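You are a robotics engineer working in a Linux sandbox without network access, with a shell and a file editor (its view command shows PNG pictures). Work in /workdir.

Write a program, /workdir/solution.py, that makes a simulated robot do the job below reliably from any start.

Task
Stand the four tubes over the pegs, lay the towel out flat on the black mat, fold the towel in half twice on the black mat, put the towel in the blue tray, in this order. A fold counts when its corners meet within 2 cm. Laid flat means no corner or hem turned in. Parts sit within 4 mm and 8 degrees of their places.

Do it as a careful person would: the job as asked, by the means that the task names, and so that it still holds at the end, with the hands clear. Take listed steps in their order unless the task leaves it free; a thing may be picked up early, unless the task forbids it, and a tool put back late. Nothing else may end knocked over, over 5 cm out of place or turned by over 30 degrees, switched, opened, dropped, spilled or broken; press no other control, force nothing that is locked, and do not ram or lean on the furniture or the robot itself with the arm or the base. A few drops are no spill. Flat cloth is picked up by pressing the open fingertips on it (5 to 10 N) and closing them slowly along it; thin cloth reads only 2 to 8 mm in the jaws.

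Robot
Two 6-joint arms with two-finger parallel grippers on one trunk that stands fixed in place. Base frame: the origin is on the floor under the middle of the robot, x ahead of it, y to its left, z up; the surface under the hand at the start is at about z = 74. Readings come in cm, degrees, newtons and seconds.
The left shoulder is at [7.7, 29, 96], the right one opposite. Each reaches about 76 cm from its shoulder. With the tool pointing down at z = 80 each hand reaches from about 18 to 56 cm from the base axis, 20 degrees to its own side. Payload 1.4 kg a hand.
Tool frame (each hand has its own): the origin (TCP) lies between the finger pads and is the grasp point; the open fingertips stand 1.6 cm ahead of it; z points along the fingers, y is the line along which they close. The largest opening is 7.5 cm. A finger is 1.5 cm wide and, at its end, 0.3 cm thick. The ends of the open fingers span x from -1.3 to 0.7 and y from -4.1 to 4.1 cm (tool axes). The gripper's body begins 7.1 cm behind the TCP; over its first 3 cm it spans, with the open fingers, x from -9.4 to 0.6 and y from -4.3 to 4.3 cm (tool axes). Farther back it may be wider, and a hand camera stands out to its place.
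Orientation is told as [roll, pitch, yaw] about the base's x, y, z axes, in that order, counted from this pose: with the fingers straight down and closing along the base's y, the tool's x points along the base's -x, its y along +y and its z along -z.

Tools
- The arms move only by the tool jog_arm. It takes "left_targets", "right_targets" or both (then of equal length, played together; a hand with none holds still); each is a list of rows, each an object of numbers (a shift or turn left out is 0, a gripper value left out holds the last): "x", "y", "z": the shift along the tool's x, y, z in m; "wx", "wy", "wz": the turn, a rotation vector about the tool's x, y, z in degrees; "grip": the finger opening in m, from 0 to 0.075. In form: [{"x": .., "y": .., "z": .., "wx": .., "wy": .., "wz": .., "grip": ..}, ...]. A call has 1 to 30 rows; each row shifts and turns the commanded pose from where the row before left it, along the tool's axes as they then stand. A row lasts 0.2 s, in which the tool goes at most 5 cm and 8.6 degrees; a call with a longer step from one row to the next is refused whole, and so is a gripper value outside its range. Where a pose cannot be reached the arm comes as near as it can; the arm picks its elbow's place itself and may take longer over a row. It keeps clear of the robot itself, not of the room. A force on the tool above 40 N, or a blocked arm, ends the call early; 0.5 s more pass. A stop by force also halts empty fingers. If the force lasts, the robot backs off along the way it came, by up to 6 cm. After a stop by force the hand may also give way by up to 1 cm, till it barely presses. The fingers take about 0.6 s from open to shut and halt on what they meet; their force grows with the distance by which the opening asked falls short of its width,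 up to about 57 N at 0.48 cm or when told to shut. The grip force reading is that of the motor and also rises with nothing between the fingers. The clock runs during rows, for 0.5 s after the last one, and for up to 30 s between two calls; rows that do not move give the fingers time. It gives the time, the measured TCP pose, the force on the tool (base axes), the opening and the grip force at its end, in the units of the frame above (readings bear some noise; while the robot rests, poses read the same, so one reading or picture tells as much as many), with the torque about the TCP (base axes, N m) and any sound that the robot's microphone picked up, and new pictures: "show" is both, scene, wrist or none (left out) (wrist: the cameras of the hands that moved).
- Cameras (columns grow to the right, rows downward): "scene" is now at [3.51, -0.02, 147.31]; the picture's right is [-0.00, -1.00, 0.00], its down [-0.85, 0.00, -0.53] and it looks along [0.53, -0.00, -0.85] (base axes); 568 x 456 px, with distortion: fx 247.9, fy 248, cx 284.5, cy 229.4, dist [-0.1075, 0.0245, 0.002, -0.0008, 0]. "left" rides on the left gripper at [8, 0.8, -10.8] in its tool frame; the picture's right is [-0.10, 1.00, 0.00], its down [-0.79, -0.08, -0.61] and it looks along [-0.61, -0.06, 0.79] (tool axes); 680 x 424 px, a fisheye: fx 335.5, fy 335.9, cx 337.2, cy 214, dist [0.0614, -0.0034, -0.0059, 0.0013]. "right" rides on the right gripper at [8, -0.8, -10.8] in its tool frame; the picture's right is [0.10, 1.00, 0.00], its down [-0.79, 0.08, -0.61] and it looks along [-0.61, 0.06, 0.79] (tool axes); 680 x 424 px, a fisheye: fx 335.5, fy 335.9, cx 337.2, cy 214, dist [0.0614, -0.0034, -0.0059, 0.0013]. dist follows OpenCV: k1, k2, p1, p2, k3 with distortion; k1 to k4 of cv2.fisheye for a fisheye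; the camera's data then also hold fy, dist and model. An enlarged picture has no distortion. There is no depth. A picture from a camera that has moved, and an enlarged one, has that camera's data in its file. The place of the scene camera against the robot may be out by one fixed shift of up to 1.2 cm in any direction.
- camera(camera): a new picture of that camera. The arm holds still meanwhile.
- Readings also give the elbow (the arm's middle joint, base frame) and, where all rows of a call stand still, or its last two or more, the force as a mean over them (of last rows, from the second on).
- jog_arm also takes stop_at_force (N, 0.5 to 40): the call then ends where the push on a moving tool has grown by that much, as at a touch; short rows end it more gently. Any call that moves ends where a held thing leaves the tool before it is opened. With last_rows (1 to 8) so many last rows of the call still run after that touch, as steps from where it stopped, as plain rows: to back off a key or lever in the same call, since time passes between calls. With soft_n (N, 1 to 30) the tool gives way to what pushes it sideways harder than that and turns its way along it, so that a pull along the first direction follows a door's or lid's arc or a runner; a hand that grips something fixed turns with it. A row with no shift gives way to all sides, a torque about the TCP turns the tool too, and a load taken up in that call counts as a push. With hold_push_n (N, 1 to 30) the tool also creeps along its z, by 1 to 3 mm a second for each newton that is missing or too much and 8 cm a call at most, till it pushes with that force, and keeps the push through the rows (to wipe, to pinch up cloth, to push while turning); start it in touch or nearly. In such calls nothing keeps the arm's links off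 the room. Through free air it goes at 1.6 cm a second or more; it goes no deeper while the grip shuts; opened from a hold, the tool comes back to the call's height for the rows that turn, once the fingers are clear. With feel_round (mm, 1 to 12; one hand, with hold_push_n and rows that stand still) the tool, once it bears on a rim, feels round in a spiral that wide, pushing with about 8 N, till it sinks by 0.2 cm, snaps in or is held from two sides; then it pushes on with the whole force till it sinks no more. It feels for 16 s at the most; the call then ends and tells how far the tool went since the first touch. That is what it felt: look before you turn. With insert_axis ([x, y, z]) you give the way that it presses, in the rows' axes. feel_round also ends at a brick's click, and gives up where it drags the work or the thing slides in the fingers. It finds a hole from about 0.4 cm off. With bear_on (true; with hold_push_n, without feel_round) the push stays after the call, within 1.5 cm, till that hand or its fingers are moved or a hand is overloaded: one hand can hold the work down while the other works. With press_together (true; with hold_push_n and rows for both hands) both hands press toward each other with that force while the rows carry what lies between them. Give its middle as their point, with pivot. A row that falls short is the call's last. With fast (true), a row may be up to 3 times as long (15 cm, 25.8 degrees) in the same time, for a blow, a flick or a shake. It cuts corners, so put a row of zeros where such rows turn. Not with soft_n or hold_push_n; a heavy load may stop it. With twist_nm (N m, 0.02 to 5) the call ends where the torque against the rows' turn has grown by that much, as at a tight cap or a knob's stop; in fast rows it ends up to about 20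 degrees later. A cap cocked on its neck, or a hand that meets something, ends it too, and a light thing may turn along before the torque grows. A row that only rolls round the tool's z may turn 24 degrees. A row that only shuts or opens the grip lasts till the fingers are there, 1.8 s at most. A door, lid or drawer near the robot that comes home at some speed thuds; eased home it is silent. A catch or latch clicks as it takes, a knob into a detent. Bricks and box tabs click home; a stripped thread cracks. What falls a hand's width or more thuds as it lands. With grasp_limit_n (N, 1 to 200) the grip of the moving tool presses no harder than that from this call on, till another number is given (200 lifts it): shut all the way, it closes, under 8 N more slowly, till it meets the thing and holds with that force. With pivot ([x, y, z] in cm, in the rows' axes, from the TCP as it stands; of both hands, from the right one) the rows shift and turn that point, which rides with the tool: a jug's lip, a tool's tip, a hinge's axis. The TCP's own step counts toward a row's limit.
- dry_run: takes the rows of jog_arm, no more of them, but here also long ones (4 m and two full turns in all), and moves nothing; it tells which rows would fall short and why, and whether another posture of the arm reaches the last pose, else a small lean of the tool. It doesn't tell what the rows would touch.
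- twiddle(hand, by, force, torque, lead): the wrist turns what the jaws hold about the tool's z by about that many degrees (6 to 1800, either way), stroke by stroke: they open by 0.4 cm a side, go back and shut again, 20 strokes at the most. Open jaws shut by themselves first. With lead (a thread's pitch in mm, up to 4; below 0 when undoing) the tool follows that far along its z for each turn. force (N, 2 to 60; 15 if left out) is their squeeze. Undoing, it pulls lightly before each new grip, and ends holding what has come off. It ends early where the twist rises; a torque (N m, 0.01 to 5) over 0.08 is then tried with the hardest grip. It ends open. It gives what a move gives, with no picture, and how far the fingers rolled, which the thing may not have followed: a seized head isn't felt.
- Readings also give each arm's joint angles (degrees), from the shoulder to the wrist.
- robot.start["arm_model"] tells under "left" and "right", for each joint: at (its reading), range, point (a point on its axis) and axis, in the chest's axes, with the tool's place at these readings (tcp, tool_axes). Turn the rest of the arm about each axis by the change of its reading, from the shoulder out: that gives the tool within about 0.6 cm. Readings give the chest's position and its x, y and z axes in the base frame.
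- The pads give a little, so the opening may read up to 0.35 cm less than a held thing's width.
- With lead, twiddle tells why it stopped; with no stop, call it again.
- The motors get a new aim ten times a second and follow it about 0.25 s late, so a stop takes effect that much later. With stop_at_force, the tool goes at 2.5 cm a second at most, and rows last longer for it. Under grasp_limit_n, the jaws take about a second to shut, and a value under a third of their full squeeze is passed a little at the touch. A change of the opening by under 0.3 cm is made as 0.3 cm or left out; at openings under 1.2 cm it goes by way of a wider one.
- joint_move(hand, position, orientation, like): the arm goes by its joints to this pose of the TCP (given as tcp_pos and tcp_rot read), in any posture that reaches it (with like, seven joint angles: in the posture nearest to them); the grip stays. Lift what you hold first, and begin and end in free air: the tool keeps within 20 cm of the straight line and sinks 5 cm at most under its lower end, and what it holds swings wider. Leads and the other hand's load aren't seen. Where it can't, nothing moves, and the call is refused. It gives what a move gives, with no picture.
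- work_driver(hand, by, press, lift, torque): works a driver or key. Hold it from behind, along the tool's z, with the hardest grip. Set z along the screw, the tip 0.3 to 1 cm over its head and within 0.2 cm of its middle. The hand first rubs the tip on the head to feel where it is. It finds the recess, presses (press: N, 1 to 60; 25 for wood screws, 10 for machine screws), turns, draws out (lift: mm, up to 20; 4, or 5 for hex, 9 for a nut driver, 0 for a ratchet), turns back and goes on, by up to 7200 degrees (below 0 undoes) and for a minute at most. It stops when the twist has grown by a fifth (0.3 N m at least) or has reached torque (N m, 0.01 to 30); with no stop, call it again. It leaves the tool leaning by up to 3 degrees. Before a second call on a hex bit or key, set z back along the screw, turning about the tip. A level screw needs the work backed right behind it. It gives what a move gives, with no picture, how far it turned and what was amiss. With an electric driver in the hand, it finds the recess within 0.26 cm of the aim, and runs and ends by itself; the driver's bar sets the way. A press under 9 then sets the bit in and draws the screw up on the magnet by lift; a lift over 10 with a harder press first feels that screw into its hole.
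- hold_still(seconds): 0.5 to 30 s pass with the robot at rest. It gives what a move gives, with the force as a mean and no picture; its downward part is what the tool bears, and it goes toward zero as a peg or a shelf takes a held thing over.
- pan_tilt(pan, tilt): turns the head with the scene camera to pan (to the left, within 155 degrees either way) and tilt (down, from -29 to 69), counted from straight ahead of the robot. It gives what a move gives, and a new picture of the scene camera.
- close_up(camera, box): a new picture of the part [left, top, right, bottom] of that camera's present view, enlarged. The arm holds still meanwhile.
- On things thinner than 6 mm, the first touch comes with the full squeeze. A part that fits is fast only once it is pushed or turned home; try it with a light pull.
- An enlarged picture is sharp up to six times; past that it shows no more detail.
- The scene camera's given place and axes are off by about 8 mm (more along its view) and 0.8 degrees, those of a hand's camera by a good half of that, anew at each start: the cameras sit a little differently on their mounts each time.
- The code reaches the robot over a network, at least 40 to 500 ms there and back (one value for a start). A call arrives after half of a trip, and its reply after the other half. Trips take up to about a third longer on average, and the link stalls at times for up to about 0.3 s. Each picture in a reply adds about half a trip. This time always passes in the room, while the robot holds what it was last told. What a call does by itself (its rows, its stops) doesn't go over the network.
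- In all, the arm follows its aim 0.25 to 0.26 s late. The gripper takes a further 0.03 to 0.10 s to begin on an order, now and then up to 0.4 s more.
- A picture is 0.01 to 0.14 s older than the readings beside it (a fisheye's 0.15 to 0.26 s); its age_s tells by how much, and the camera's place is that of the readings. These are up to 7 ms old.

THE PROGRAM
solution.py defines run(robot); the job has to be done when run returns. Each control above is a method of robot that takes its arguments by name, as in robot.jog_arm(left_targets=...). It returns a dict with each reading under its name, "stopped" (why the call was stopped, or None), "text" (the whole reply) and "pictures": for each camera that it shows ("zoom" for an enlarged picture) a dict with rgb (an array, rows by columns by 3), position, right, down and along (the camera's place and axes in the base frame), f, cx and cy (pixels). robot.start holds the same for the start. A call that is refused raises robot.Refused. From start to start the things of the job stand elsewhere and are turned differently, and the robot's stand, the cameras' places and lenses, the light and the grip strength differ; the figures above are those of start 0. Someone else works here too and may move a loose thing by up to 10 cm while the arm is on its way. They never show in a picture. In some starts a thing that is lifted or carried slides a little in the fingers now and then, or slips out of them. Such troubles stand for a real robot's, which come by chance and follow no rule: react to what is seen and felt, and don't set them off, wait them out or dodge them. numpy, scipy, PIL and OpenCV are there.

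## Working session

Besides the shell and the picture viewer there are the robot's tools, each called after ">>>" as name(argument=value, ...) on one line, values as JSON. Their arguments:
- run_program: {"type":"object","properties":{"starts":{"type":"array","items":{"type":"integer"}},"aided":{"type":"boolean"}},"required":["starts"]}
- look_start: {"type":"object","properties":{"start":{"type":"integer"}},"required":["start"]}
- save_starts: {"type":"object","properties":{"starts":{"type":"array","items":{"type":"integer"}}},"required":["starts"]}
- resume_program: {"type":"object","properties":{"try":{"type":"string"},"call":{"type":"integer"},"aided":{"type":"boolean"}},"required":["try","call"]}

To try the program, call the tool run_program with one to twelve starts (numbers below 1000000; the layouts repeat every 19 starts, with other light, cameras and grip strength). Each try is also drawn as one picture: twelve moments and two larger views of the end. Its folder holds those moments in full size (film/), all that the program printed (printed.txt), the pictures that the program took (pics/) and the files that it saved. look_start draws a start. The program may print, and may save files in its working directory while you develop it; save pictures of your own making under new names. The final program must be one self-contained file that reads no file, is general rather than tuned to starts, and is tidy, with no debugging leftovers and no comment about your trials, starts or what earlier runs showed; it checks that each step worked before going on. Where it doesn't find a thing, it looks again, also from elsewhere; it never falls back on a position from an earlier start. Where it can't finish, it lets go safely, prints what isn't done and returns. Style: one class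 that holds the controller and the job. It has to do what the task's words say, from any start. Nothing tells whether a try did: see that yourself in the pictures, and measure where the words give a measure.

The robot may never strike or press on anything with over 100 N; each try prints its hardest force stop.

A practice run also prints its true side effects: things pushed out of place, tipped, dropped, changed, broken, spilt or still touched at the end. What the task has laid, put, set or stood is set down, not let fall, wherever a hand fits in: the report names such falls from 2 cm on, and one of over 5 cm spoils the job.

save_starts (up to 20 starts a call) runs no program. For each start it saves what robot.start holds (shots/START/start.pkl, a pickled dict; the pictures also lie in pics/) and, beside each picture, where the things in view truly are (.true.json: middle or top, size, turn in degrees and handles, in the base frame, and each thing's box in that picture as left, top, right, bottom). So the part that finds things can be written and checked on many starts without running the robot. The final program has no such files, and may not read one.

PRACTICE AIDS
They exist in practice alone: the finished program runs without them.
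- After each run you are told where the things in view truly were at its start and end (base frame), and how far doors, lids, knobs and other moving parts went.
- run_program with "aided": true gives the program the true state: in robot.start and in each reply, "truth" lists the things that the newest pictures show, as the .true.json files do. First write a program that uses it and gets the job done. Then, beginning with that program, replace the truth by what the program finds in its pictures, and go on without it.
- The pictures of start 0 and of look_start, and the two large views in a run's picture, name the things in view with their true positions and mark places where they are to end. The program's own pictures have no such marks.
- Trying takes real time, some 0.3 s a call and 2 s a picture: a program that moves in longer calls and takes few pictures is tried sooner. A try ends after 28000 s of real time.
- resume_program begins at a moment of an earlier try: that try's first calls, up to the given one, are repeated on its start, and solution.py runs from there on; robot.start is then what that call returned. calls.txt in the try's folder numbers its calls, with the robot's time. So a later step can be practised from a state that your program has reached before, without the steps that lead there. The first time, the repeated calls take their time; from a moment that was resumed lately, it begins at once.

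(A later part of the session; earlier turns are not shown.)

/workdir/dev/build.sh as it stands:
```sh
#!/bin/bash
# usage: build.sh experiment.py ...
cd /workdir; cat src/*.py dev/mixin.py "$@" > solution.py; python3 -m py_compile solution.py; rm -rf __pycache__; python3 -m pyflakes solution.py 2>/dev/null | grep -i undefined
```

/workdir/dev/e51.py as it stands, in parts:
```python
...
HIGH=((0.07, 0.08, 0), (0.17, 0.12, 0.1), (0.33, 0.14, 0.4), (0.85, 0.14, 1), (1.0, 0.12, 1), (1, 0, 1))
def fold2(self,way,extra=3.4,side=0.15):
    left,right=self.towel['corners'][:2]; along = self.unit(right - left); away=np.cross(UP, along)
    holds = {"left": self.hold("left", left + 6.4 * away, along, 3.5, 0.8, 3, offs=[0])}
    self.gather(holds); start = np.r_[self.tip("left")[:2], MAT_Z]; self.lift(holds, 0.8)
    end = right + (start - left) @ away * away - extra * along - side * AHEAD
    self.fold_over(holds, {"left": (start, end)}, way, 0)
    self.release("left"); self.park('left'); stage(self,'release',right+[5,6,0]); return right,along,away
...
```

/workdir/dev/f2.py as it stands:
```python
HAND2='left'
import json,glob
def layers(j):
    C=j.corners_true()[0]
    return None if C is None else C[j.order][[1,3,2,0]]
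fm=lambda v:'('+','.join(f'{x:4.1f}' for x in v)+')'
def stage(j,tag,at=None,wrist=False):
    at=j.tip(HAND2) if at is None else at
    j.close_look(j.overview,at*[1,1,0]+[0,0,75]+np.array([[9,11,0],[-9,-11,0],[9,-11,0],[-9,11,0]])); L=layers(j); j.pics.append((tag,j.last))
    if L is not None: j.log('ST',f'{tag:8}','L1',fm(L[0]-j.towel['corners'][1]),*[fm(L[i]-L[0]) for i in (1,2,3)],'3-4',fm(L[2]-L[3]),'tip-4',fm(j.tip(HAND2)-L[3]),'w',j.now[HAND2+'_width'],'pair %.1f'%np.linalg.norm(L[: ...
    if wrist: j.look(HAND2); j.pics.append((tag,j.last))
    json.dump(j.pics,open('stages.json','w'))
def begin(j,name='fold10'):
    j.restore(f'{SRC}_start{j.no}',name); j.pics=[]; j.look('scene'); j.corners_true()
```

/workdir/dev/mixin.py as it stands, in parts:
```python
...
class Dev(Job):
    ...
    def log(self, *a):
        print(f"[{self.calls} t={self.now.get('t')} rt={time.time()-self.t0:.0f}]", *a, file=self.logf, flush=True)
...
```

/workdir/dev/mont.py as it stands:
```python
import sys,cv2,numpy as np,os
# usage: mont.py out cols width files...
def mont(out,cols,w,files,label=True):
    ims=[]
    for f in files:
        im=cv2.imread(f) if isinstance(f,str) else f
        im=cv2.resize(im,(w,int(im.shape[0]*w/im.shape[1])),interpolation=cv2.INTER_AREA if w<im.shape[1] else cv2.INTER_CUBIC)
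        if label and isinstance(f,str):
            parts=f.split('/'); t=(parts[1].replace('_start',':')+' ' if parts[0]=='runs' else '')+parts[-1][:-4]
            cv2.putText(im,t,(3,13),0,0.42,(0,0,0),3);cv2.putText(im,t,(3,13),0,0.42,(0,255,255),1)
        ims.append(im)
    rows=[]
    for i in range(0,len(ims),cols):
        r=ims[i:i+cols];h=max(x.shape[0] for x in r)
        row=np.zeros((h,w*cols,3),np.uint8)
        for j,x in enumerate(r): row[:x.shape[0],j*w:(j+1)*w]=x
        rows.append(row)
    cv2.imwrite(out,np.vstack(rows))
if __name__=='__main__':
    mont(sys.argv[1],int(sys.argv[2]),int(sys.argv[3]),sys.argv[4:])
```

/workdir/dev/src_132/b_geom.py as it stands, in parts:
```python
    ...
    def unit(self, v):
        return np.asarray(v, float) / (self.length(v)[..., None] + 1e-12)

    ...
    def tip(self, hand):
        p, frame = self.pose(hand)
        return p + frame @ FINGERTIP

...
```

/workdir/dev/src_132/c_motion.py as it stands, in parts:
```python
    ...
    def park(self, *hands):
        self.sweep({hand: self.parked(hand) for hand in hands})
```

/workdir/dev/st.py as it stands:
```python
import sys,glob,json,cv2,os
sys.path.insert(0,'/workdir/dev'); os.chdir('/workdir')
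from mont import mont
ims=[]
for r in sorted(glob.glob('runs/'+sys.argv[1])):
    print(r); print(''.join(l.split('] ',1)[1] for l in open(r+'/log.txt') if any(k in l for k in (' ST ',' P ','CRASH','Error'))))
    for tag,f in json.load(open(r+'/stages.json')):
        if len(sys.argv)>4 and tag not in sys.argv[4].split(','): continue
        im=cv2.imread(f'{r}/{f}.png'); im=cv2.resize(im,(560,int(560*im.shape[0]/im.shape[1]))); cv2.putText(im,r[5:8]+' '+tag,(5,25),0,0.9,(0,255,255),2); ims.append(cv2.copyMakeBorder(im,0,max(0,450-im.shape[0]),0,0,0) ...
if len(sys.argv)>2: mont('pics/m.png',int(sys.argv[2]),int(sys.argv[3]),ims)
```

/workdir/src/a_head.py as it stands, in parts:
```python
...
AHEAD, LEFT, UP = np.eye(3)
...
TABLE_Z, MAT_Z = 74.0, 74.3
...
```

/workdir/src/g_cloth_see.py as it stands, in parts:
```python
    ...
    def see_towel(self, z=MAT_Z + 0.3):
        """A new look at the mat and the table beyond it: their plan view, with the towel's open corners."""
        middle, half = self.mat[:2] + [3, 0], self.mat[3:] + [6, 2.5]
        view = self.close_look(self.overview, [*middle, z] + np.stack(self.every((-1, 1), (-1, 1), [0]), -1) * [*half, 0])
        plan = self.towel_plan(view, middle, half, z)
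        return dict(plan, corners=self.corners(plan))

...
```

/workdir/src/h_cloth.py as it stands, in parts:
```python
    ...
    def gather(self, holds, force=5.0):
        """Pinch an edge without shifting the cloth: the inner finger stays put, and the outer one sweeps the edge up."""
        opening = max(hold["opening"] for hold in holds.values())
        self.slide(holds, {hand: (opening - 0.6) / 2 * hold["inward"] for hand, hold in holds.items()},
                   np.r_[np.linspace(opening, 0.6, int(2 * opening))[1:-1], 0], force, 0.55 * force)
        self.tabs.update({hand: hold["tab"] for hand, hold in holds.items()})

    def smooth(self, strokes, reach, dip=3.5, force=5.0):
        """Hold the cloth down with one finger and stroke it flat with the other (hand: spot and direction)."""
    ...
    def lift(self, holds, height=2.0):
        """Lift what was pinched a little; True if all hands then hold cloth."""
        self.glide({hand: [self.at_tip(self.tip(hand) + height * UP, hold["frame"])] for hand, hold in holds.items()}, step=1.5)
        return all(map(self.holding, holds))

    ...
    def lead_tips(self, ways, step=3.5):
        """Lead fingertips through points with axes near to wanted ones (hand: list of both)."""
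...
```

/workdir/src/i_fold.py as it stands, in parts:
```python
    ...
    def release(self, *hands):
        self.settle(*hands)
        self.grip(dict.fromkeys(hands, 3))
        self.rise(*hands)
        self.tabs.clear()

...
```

```bash
cd /workdir; python3 dev/st.py '145_*' 4 560
```

```text
runs/145_start144Traceback (most recent call last):
  File "/workdir/dev/st.py", line 6, in <module>
    print(r); print(''.join(l.split('] ',1)[1] for l in open(r+'/log.txt') if any(k in l for k in (' ST ',' P ','CRASH','Error'))))
                    ~~~~~~~^^^^^^^^^^^^^^^^^^^^^^^^^^^^^^^^^^^^^^^^^^^^^^^^^^^^^^^^^^^^^^^^^^^^^^^^^^^^^^^^^^^^^^^^^^^^^^^^^^^^^^^
  File "/workdir/dev/st.py", line 6, in <genexpr>
    print(r); print(''.join(l.split('] ',1)[1] for l in open(r+'/log.txt') if any(k in l for k in (' ST ',' P ','CRASH','Error'))))
                            ~~~~~~~~~~~~~~~^^^
IndexError: list index out of range
```

View /workdir/pics/m.png

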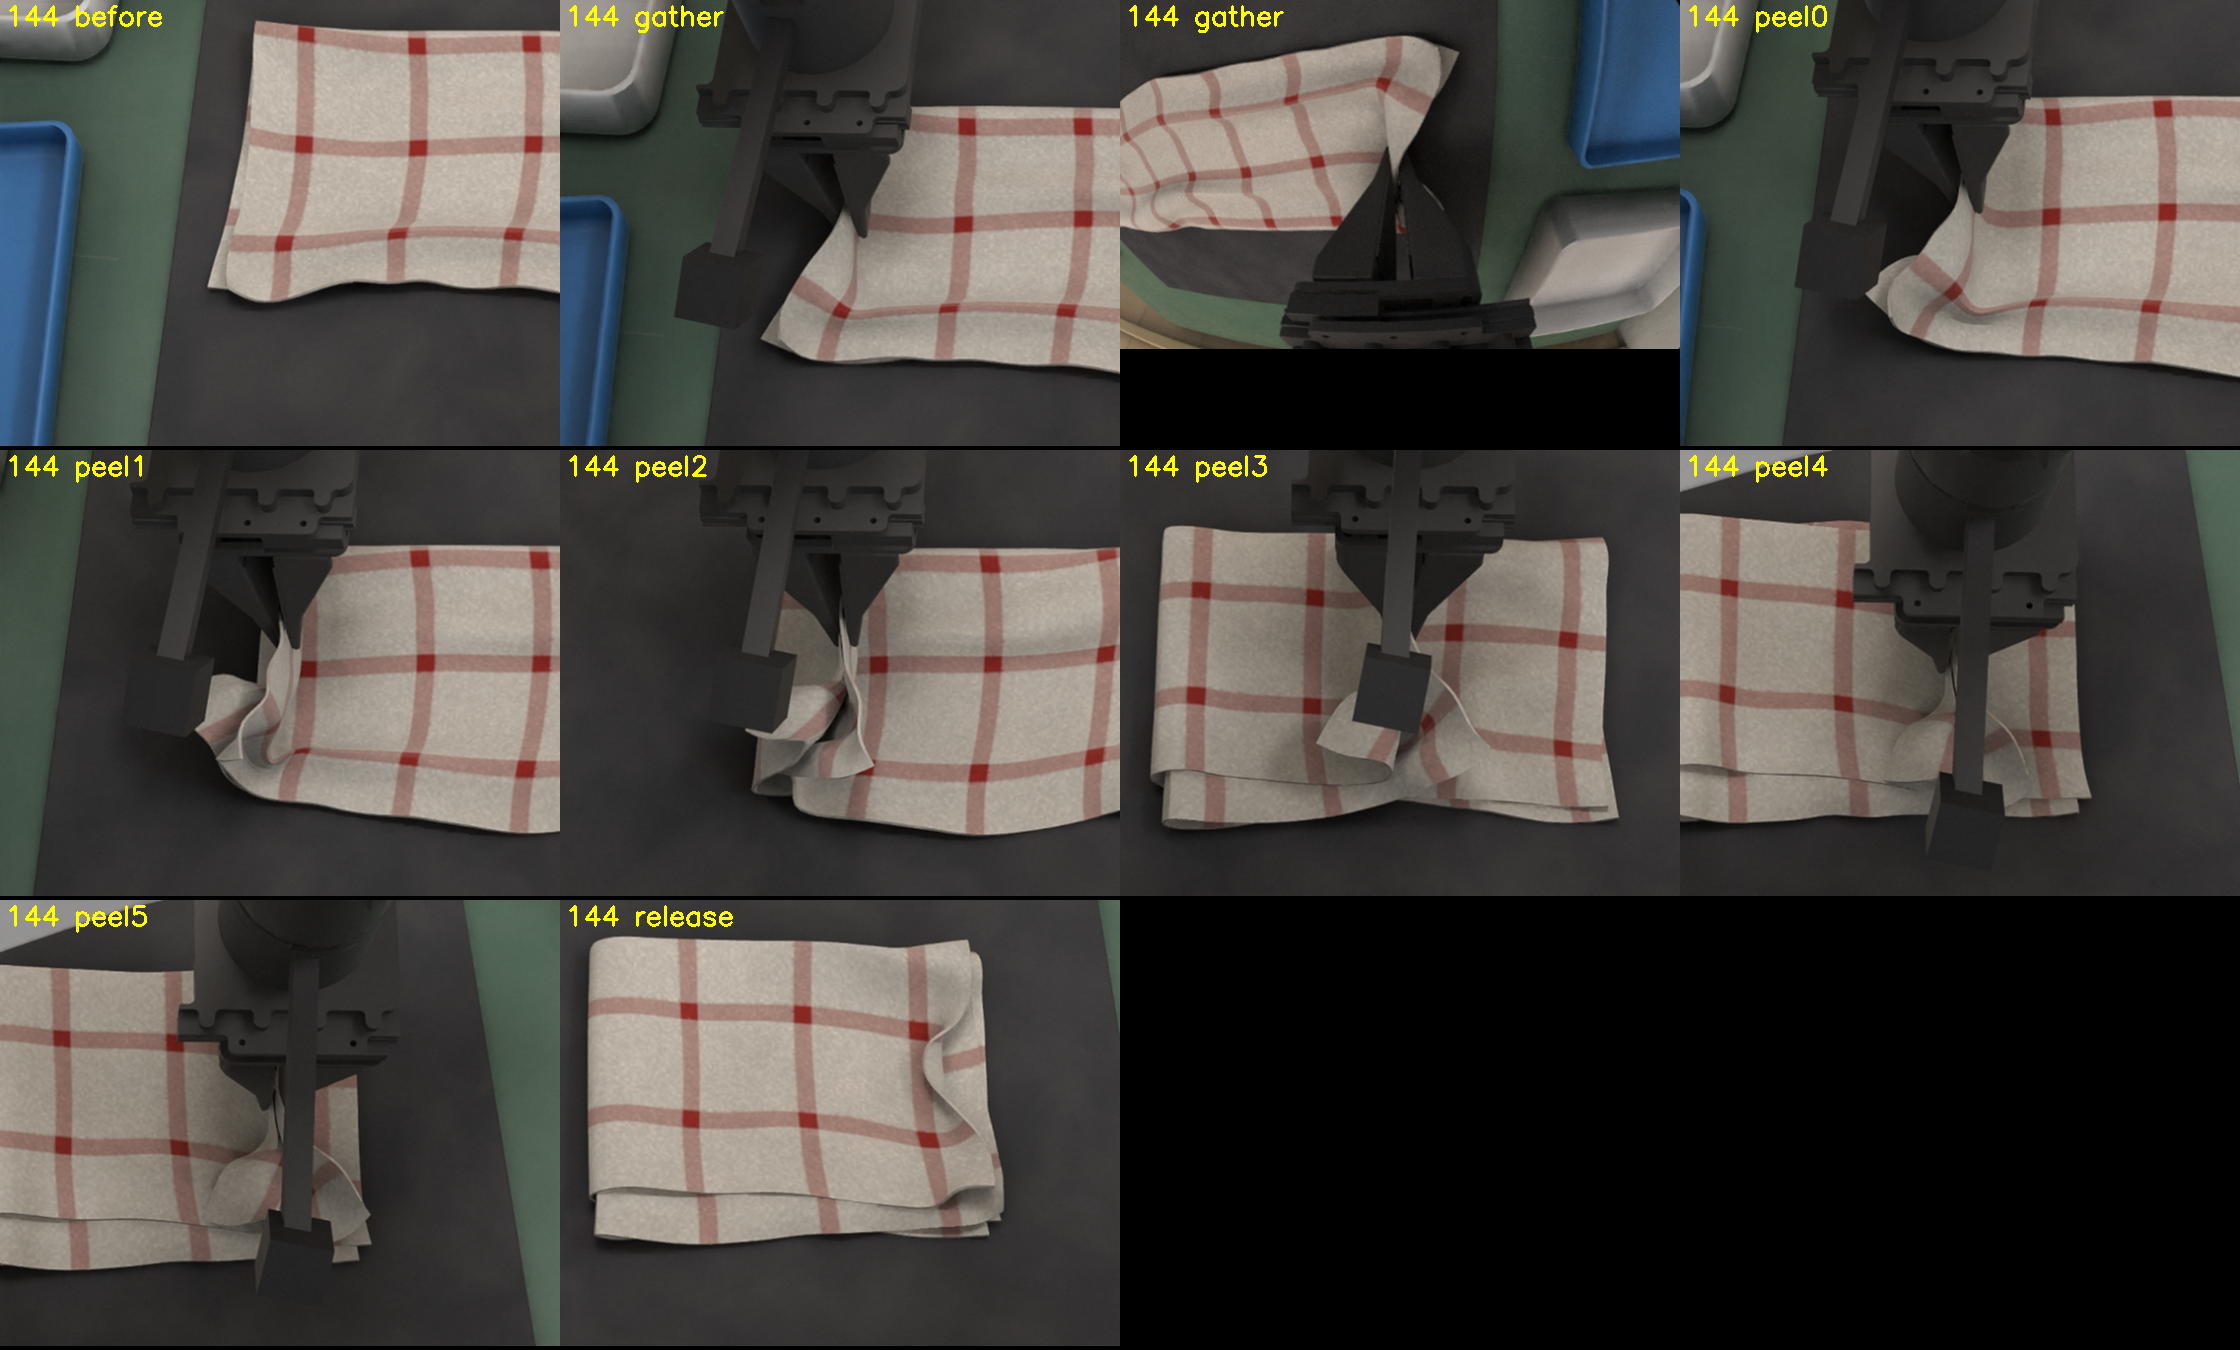

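```bash
cd /workdir; sed -i "s/l.split('] ',1)\[1\]/l.split('] ',1)[-1]/; s/(' ST ',' P ','CRASH','Error')/(' ST ',' P ','CRASH','Error','PINCH')/" dev/st.py; python3 dev/st.py '145_*' 3 560 | cut -c1-260
```

```text
runs/145_start144
P slide (-0.0,-0.2,-0.1) (-0.2,-0.1,-0.1) ( 0.2,-0.0,-0.1) ( 0.3,-0.0,-0.0) ( 0.2,-0.0,-0.0) ( 0.1, 0.0,-0.0) ( 0.0,-0.0,-0.1) (-0.2, 0.0,-0.0) relax (-0.2, 0.0, 0.0) 1.2
PINCH True room 8.7 at [38.01 15.9  74.36] left tip [38.02 14.58 74.95] err [ 0.03  0.12 -0.18] z [-0.   -0.04 -1.  ] x [-1.    0.04  0.  ] F [ 0.5 -0.7 -4.2] w 0.34 g 11.6
ST release  L1 ( 0.0,-0.1, 0.4) ( 0.5,-0.1, 0.0) ( 1.4,-1.0,-0.2) ( 0.8,-0.1, 2.7) 3-4 ( 0.6,-0.9,-2.9) tip-4 (-12.1,44.8,17.2) w 3.02 pair 3.1
P est ( 0.7,-0.5, 0.0) 1.0 true ( 0.8,-0.1, 3.1)
P slide ( 0.1, 0.0,-0.0) ( 0.3,-0.2,-0.0) ( 0.2,-0.2,-0.0) ( 0.1,-0.2,-0.0) (-0.0,-0.2, 0.0) (-0.1,-0.3,-0.0) (-0.4,-0.3,-0.1) (-0.3,-0.3,-0.0) relax (-0.1, 0.1, 0.2) 2.8
ST mid      L1 ( 0.0,-0.1, 0.3) ( 0.5,-0.1, 0.0) ( 1.4,-0.9,-0.1) ( 0.9,-0.4, 2.1) 3-4 ( 0.5,-0.5,-2.2) tip-4 (-12.2,45.0,17.7) w 7.39 pair 2.3
P est ( 0.4,-0.2, 0.0) 1.0 true ( 0.9,-0.4, 2.4)
P slide ( 0.2, 0.1, 0.0) ( 0.2,-0.1, 0.0) ( 0.2, 0.0, 0.0) (-0.2,-0.0,-0.0) (-0.3,-0.0,-0.0) (-0.4,-0.1,-0.0) ( 0.3,-0.2, 0.0) relax (-0.2, 0.1, 0.1) 2.4
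ST corner   L1 ( 0.0,-0.1, 0.3) ( 0.5,-0.3, 0.1) ( 0.5,-0.9,-0.2) ( 0.0,-0.1, 1.0) 3-4 ( 0.5,-0.8,-1.2) tip-4 (-11.4,44.8,19.1) w 5.98 pair 1.5
P est ( 0.3, 0.1, 0.0) 1.0 true ( 0.0,-0.2, 1.3)
P slide ( 0.0,-0.0,-0.1) ( 0.1,-0.2,-0.0) (-0.1,-0.2,-0.0) ( 0.3, 0.0,-0.0) (-0.0,-0.0,-0.0) relax (-0.1, 0.1, 0.1) 1.3
ST drag     L1 ( 0.0,-0.1, 0.2) ( 0.5,-0.3, 0.2) ( 0.4,-0.9,-0.1) ( 0.2,-0.8, 1.2) 3-4 ( 0.2,-0.1,-1.3) tip-4 (-11.5,45.4,19.0) w 0.61 pair 1.5
P est ( 0.5,-0.5, 0.0) 1.0 true ( 0.2,-0.9, 1.4)
P slide ( 0.1,-0.2,-0.1) ( 0.1,-0.2,-0.0) (-0.1,-0.2,-0.1) ( 0.2,-0.2,-0.1) (-0.1,-0.2,-0.1) relax (-0.3,-0.1, 0.1) 2.0
ST drag     L1 ( 0.0,-0.1, 0.3) ( 0.5,-0.3, 0.1) ( 0.6,-0.9,-0.1) ( 0.9,-0.9, 1.1) 3-4 (-0.3,-0.0,-1.2) tip-4 (-12.1,45.6,18.9) w 0.61 pair 1.7
P est ( 1.0,-0.4, 0.0) 1.0 true ( 0.9,-0.9, 1.4)
P slide ( 0.1, 0.1, 0.1) ( 0.1,-0.1, 0.1) ( 0.0,-0.1, 0.1) (-0.2,-0.1, 0.2) relax (-0.3, 0.1, 0.2) 2.5
PINCH False room -0.3 at [36.03 -0.43 74.37] left tip [36.03 -0.64 76.26] err [-0.06  0.18 -0.46] z [-0.01 -0.07 -1.  ] x [-1.    0.    0.01] F [-0.6 -1.7 -3.9] w 0.02 g 0.1
CRASH Traceback (most recent call last):
TypeError: 'NoneType' object is not subscriptable
```

View /workdir/pics/m.png

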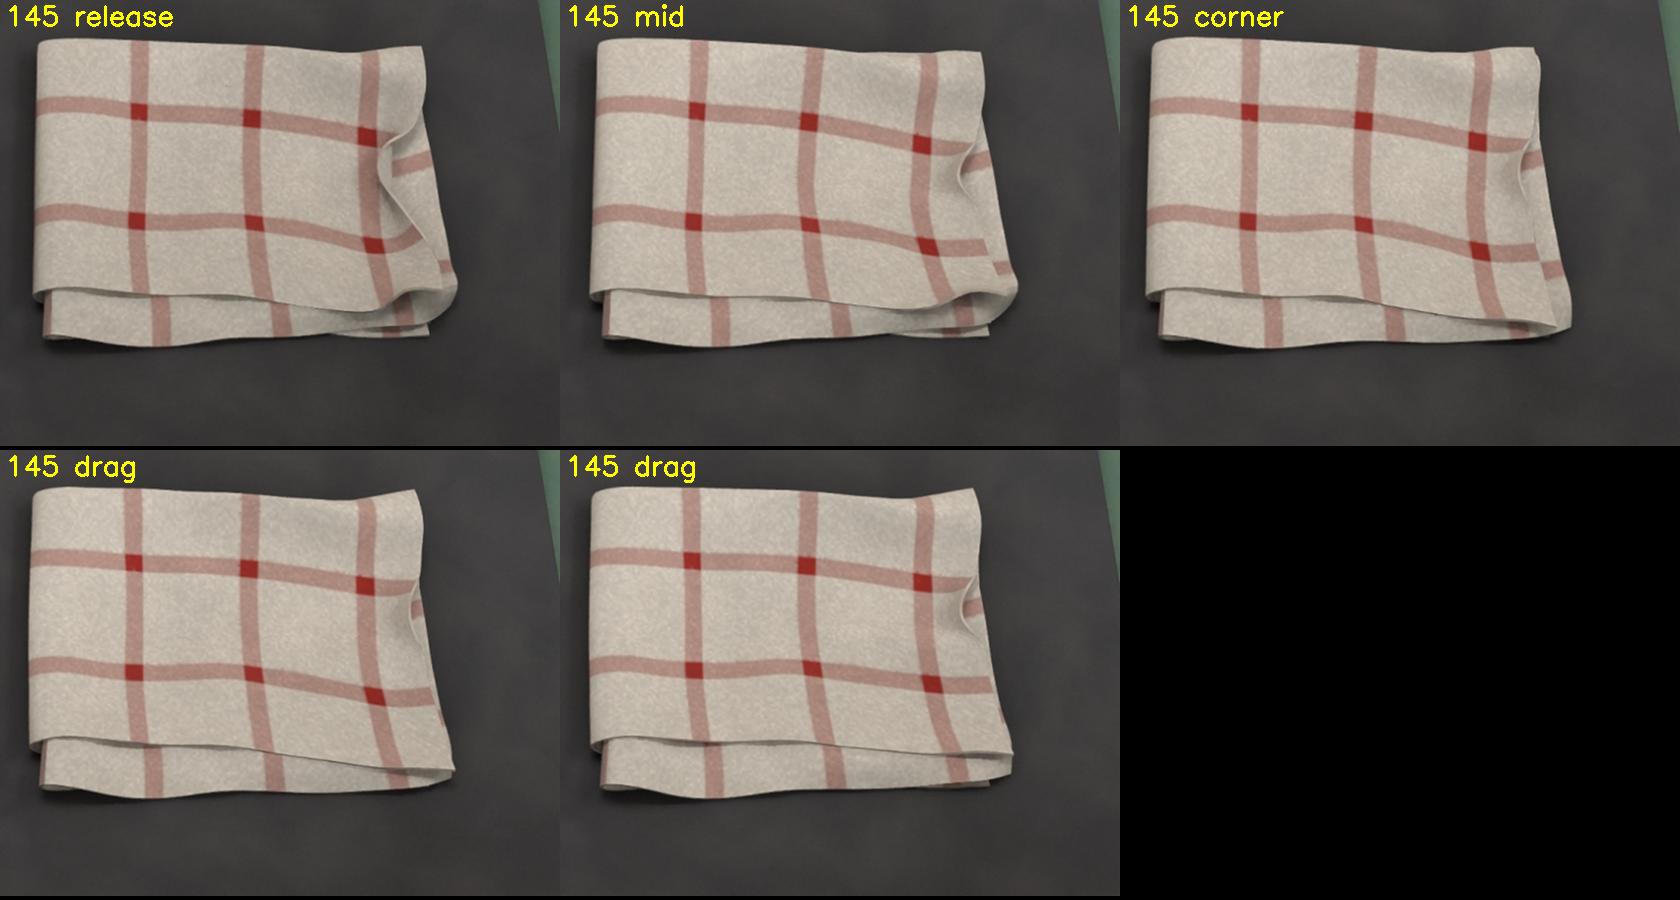

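```bash
cd /workdir; sed -n '1,/^def main/p' dev/e51.py | head -n -1 > dev/f3.py; cat > dev/e52.py <<'E'
def strokes(self,right,along,away):
    self.smooth({"left": (right + 6.4 * away - 5.5 * along + 0.4 * UP, along)}, 7.4, 4, 7)
    out = self.unit(2 * along - away)
    self.smooth({"left": (right - 4.8 * out + 0.5 * UP, out)}, 6.0, 3.5, 5); self.park('left'); stage(self,'corner',right+[5,6,0])
def pull(self,deep,out,dip,force,dx=0,far=6):
    plan=self.see_towel(MAT_Z+0.7); points = plan["grid"][plan["cloth"]]
    points = points[np.abs(points[:, 0] - dx - np.percentile(points[:, 0], (2, 98)).mean()) < 1]; edge=points[points[:, 1].argmax()]
    hold = self.hold("left", edge, -LEFT, deep, out, dip, offs=[0]); self.log('P',deep,out,dip,force,dx)
    self.gather({"left": hold}, force); ok=self.lift({"left": hold}); stage(self,'lift'); t=self.tip('left')*[1,1,0]+MAT_Z*UP
    self.lead_tips({"left": [(t+[0,y,z], hold['frame']) for y,z in ((2,4),(far,6),(far+2,4.8),(far+3.5,1.3))]}, step=2)
    self.release('left'); self.park('left'); stage(self,'down',edge+[0,far-7,0])
V={146:[(1.6,0.6,12,4,0),(1.6,0.6,20,4,1.5),(2.2,0.6,12,4,-1.5)],147:[(1.6,0.6,20,4,0),(1.2,0.7,15,4,1.5),(1.6,0.6,12,4,-1.5)]}
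def main(j):
    begin(j); strokes(j,*fold2(j,HIGH))
    for v in V[j.run_no]: pull(j,*v,far=4)
E
dev/build.sh dev/f2.py dev/f3.py dev/e52.py
```

```text
(no output)
```

>>> resume_program(try="141_start144", call=423, aided=true)

```text
start 144: the program ran to its end; ended at 870 s after 116 calls; force stops 0; side effects: none; picture: runs/146_start144/film.png
truly, at the start (base frame, cm): peg drainer middle [44.4, -34.3, 76.5], turned -172.0 degrees; rinsed tube middle [33.6, -28.2, 77.3], turned -97.0 degrees; rinsed tube middle [27.6, -39.0, 77.3], turned -36.0 degrees; rinsed tube middle [33.7, -36.3, 77.3], turned -105.0 degrees; rinsed tube middle [26.9, -31.0, 77.3], turned -162.0 degrees; towel middle [49.2, 32.5, 75.9], its own corners [[45.1, 38.2, 77.2], [43.3, 24.1, 74.5], [56.6, 23.2, 74.5], [57.0, 40.3, 74.8]], 30% lying open; black mat top [38.0, -1.5, 74.3], turned -90.0 degrees; tray top [28.0, 34.3, 74.4], turned -87.0 degrees; blue tray middle [28.0, 34.3, 75.1], turned -87.0 degrees; low tub middle [49.6, 32.3, 76.0], turned -93.0 degrees
truly, at the end (base frame, cm): peg drainer middle [44.3, -34.4, 76.5], turned -172.0 degrees; rinsed tube middle [47.0, -31.0, 78.7], turned -164.0 degrees; rinsed tube middle [41.9, -37.9, 78.7], turned 24.0 degrees; rinsed tube middle [47.9, -36.9, 78.7], turned -104.0 degrees; rinsed tube middle [40.9, -31.9, 78.7], turned -82.0 degrees; towel middle [33.9, 12.3, 74.8], its own corners [[24.3, 8.3, 74.4], [27.4, 5.3, 74.7], [27.9, 4.7, 74.8], [27.3, 4.2, 74.4]], 30% lying open; black mat top [38.0, -1.5, 74.3], turned -90.0 degrees; tray top [28.0, 34.3, 74.4], turned -87.0 degrees; blue tray middle [28.0, 34.3, 75.1], turned -87.0 degrees; low tub middle [49.5, 32.5, 76.0], turned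 -93.0 degrees
```

```bash
cd /workdir; python3 dev/st.py '146_*' 4 500 | cut -c1-200
```

```text
runs/146_start144
P slide (-0.0,-0.2,-0.1) (-0.2,-0.2,-0.1) ( 0.3,-0.2,-0.1) ( 0.3,-0.1,-0.1) ( 0.2,-0.2,-0.1) ( 0.0,-0.1,-0.0) (-0.1,-0.1,-0.1) (-0.2,-0.1,-0.0) relax (-0.2, 0.0, 0.0) 1.6
PINCH True room 8.7 at [38.01 15.9  74.36] left tip [37.63 14.73 74.88] err [-0.21  0.24 -0.28] z [-0.01 -0.04 -1.  ] x [-1.    0.03  0.01] F [ 1.5 -0.5 -5.4] w 0.34 g 13.6
ST release  L1 ( 0.0,-0.1, 0.5) ( 0.6,-0.1, 0.1) ( 0.5,-1.1,-0.4) ( 0.9, 0.0, 2.9) 3-4 (-0.4,-1.1,-3.3) tip-4 (-12.4,44.7,16.9) w 3.02 pair 3.5
P slide ( 0.2, 0.0,-0.1) ( 0.3,-0.2, 0.0) ( 0.2,-0.2,-0.0) ( 0.1,-0.2,-0.1) (-0.0,-0.3,-0.1) (-0.3,-0.2,-0.1) (-0.4,-0.2,-0.0) (-0.3,-0.4,-0.1) relax (-0.1, 0.2, 0.3) 3.5
P slide ( 0.0,-0.2,-0.0) ( 0.0,-0.2, 0.0) (-0.1,-0.2, 0.0) ( 0.0,-0.1,-0.0) (-0.1,-0.2,-0.1) (-0.2,-0.2,-0.0) (-0.3,-0.2,-0.0) relax (-0.4, 0.3, 0.2) 3.1
ST corner   L1 ( 0.0,-0.1, 0.4) ( 0.5,-0.1, 0.1) ( 0.2,-1.2,-0.3) (-0.3,-0.0, 1.0) 3-4 ( 0.5,-1.2,-1.3) tip-4 (-11.1,44.9,18.9) w 6.01 pair 1.8
P 1.6 0.6 12 4 0
P slide (-0.0, 0.1, 0.0) ( 0.4,-0.3, 0.1) ( 0.1,-0.2,-0.1) (-0.3,-0.3, 0.1) relax ( 0.0,-0.1, 0.2) 1.5
PINCH True room 6.8 at [35.93 -0.73 74.5 ] left tip [35.3  -1.38 76.42] err [-0.2  -0.13 -0.35] z [-0.01 -0.21 -0.98] x [-1.   -0.    0.01] F [ 2.6  0.1 -4.1] w 0.25 g 13.2
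ST lift     L1 ( 0.0,-0.1, 0.3) ( 0.6,-0.1, 0.2) ( 0.2,-1.2,-0.2) (-1.1, 0.4, 1.2) 3-4 ( 1.3,-1.6,-1.4) tip-4 ( 5.9,14.0, 0.6) w 0.25 pair 2.5
ST down     L1 (-0.8, 7.1, 0.3) ( 0.5,-0.2, 0.1) ( 0.1,-1.3,-0.2) (-1.6, 0.8, 0.9) 3-4 ( 1.7,-2.1,-1.1) tip-4 (-9.5,37.1,19.1) w 2.96 pair 2.9
P 1.6 0.6 20 4 1.5
P slide (-0.1,-0.1,-0.0) (-0.1,-0.1,-0.1) (-0.3,-0.2,-0.2) ( 0.5, 0.3, 0.0) relax (-0.1,-0.1, 0.0) 2.1
PINCH True room 6.9 at [36.23  7.27 74.66] left tip [36.56  6.3  76.5 ] err [ 0.09  0.08 -0.22] z [-0.   -0.34 -0.94] x [-1.   -0.01  0.  ] F [-0.2  0.6 -3.6] w 0.23 g 6.3
ST lift     L1 (-0.8, 7.1, 0.3) ( 0.5,-0.2, 0.1) ( 0.2,-1.2,-0.2) (-1.6, 0.8, 0.9) 3-4 ( 1.8,-2.0,-1.1) tip-4 ( 8.5,14.1, 1.0) w 0.23 pair 2.9
ST down     L1 (-0.7,13.9, 0.3) ( 0.5,-0.2, 0.1) ( 0.2,-1.2,-0.2) (-1.5, 0.8, 0.9) 3-4 ( 1.7,-2.0,-1.1) tip-4 (-9.4,30.3,19.2) w 3.02 pair 2.8
P 2.2 0.6 12 4 -1.5
P slide (-0.2,-0.1,-0.1) (-0.2,-0.1,-0.1) (-0.5,-0.1,-0.1) (-0.0,-0.0,-0.2) ( 0.1, 0.1,-0.2) relax (-0.1, 0.1,-0.0) 4.0
PINCH True room 4.4 at [33.43 14.07 74.56] left tip [33.72 13.22 76.27] err [ 0.08  0.08 -0.11] z [ 0.   -0.2  -0.98] x [-1.   -0.01 -0.  ] F [-0.5 -1.1 -4.7] w 0.21 g 57.8
ST lift     L1 (-0.7,13.9, 0.4) ( 0.5,-0.2, 0.1) ( 0.0,-0.9,-0.3) (-2.6, 2.0,-0.3) 3-4 ( 2.6,-2.9, 0.0) tip-4 ( 6.6,13.1, 1.9) w 0.21 pair 3.9
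ST down     L1 (-2.0,21.1, 0.4) ( 0.5,-0.6, 0.1) (-0.1,-1.1,-0.3) (-3.1, 3.0,-0.3) 3-4 ( 3.0,-4.1, 0.0) tip-4 (-6.7,20.9,20.1) w 3.0 pair 5.1
```

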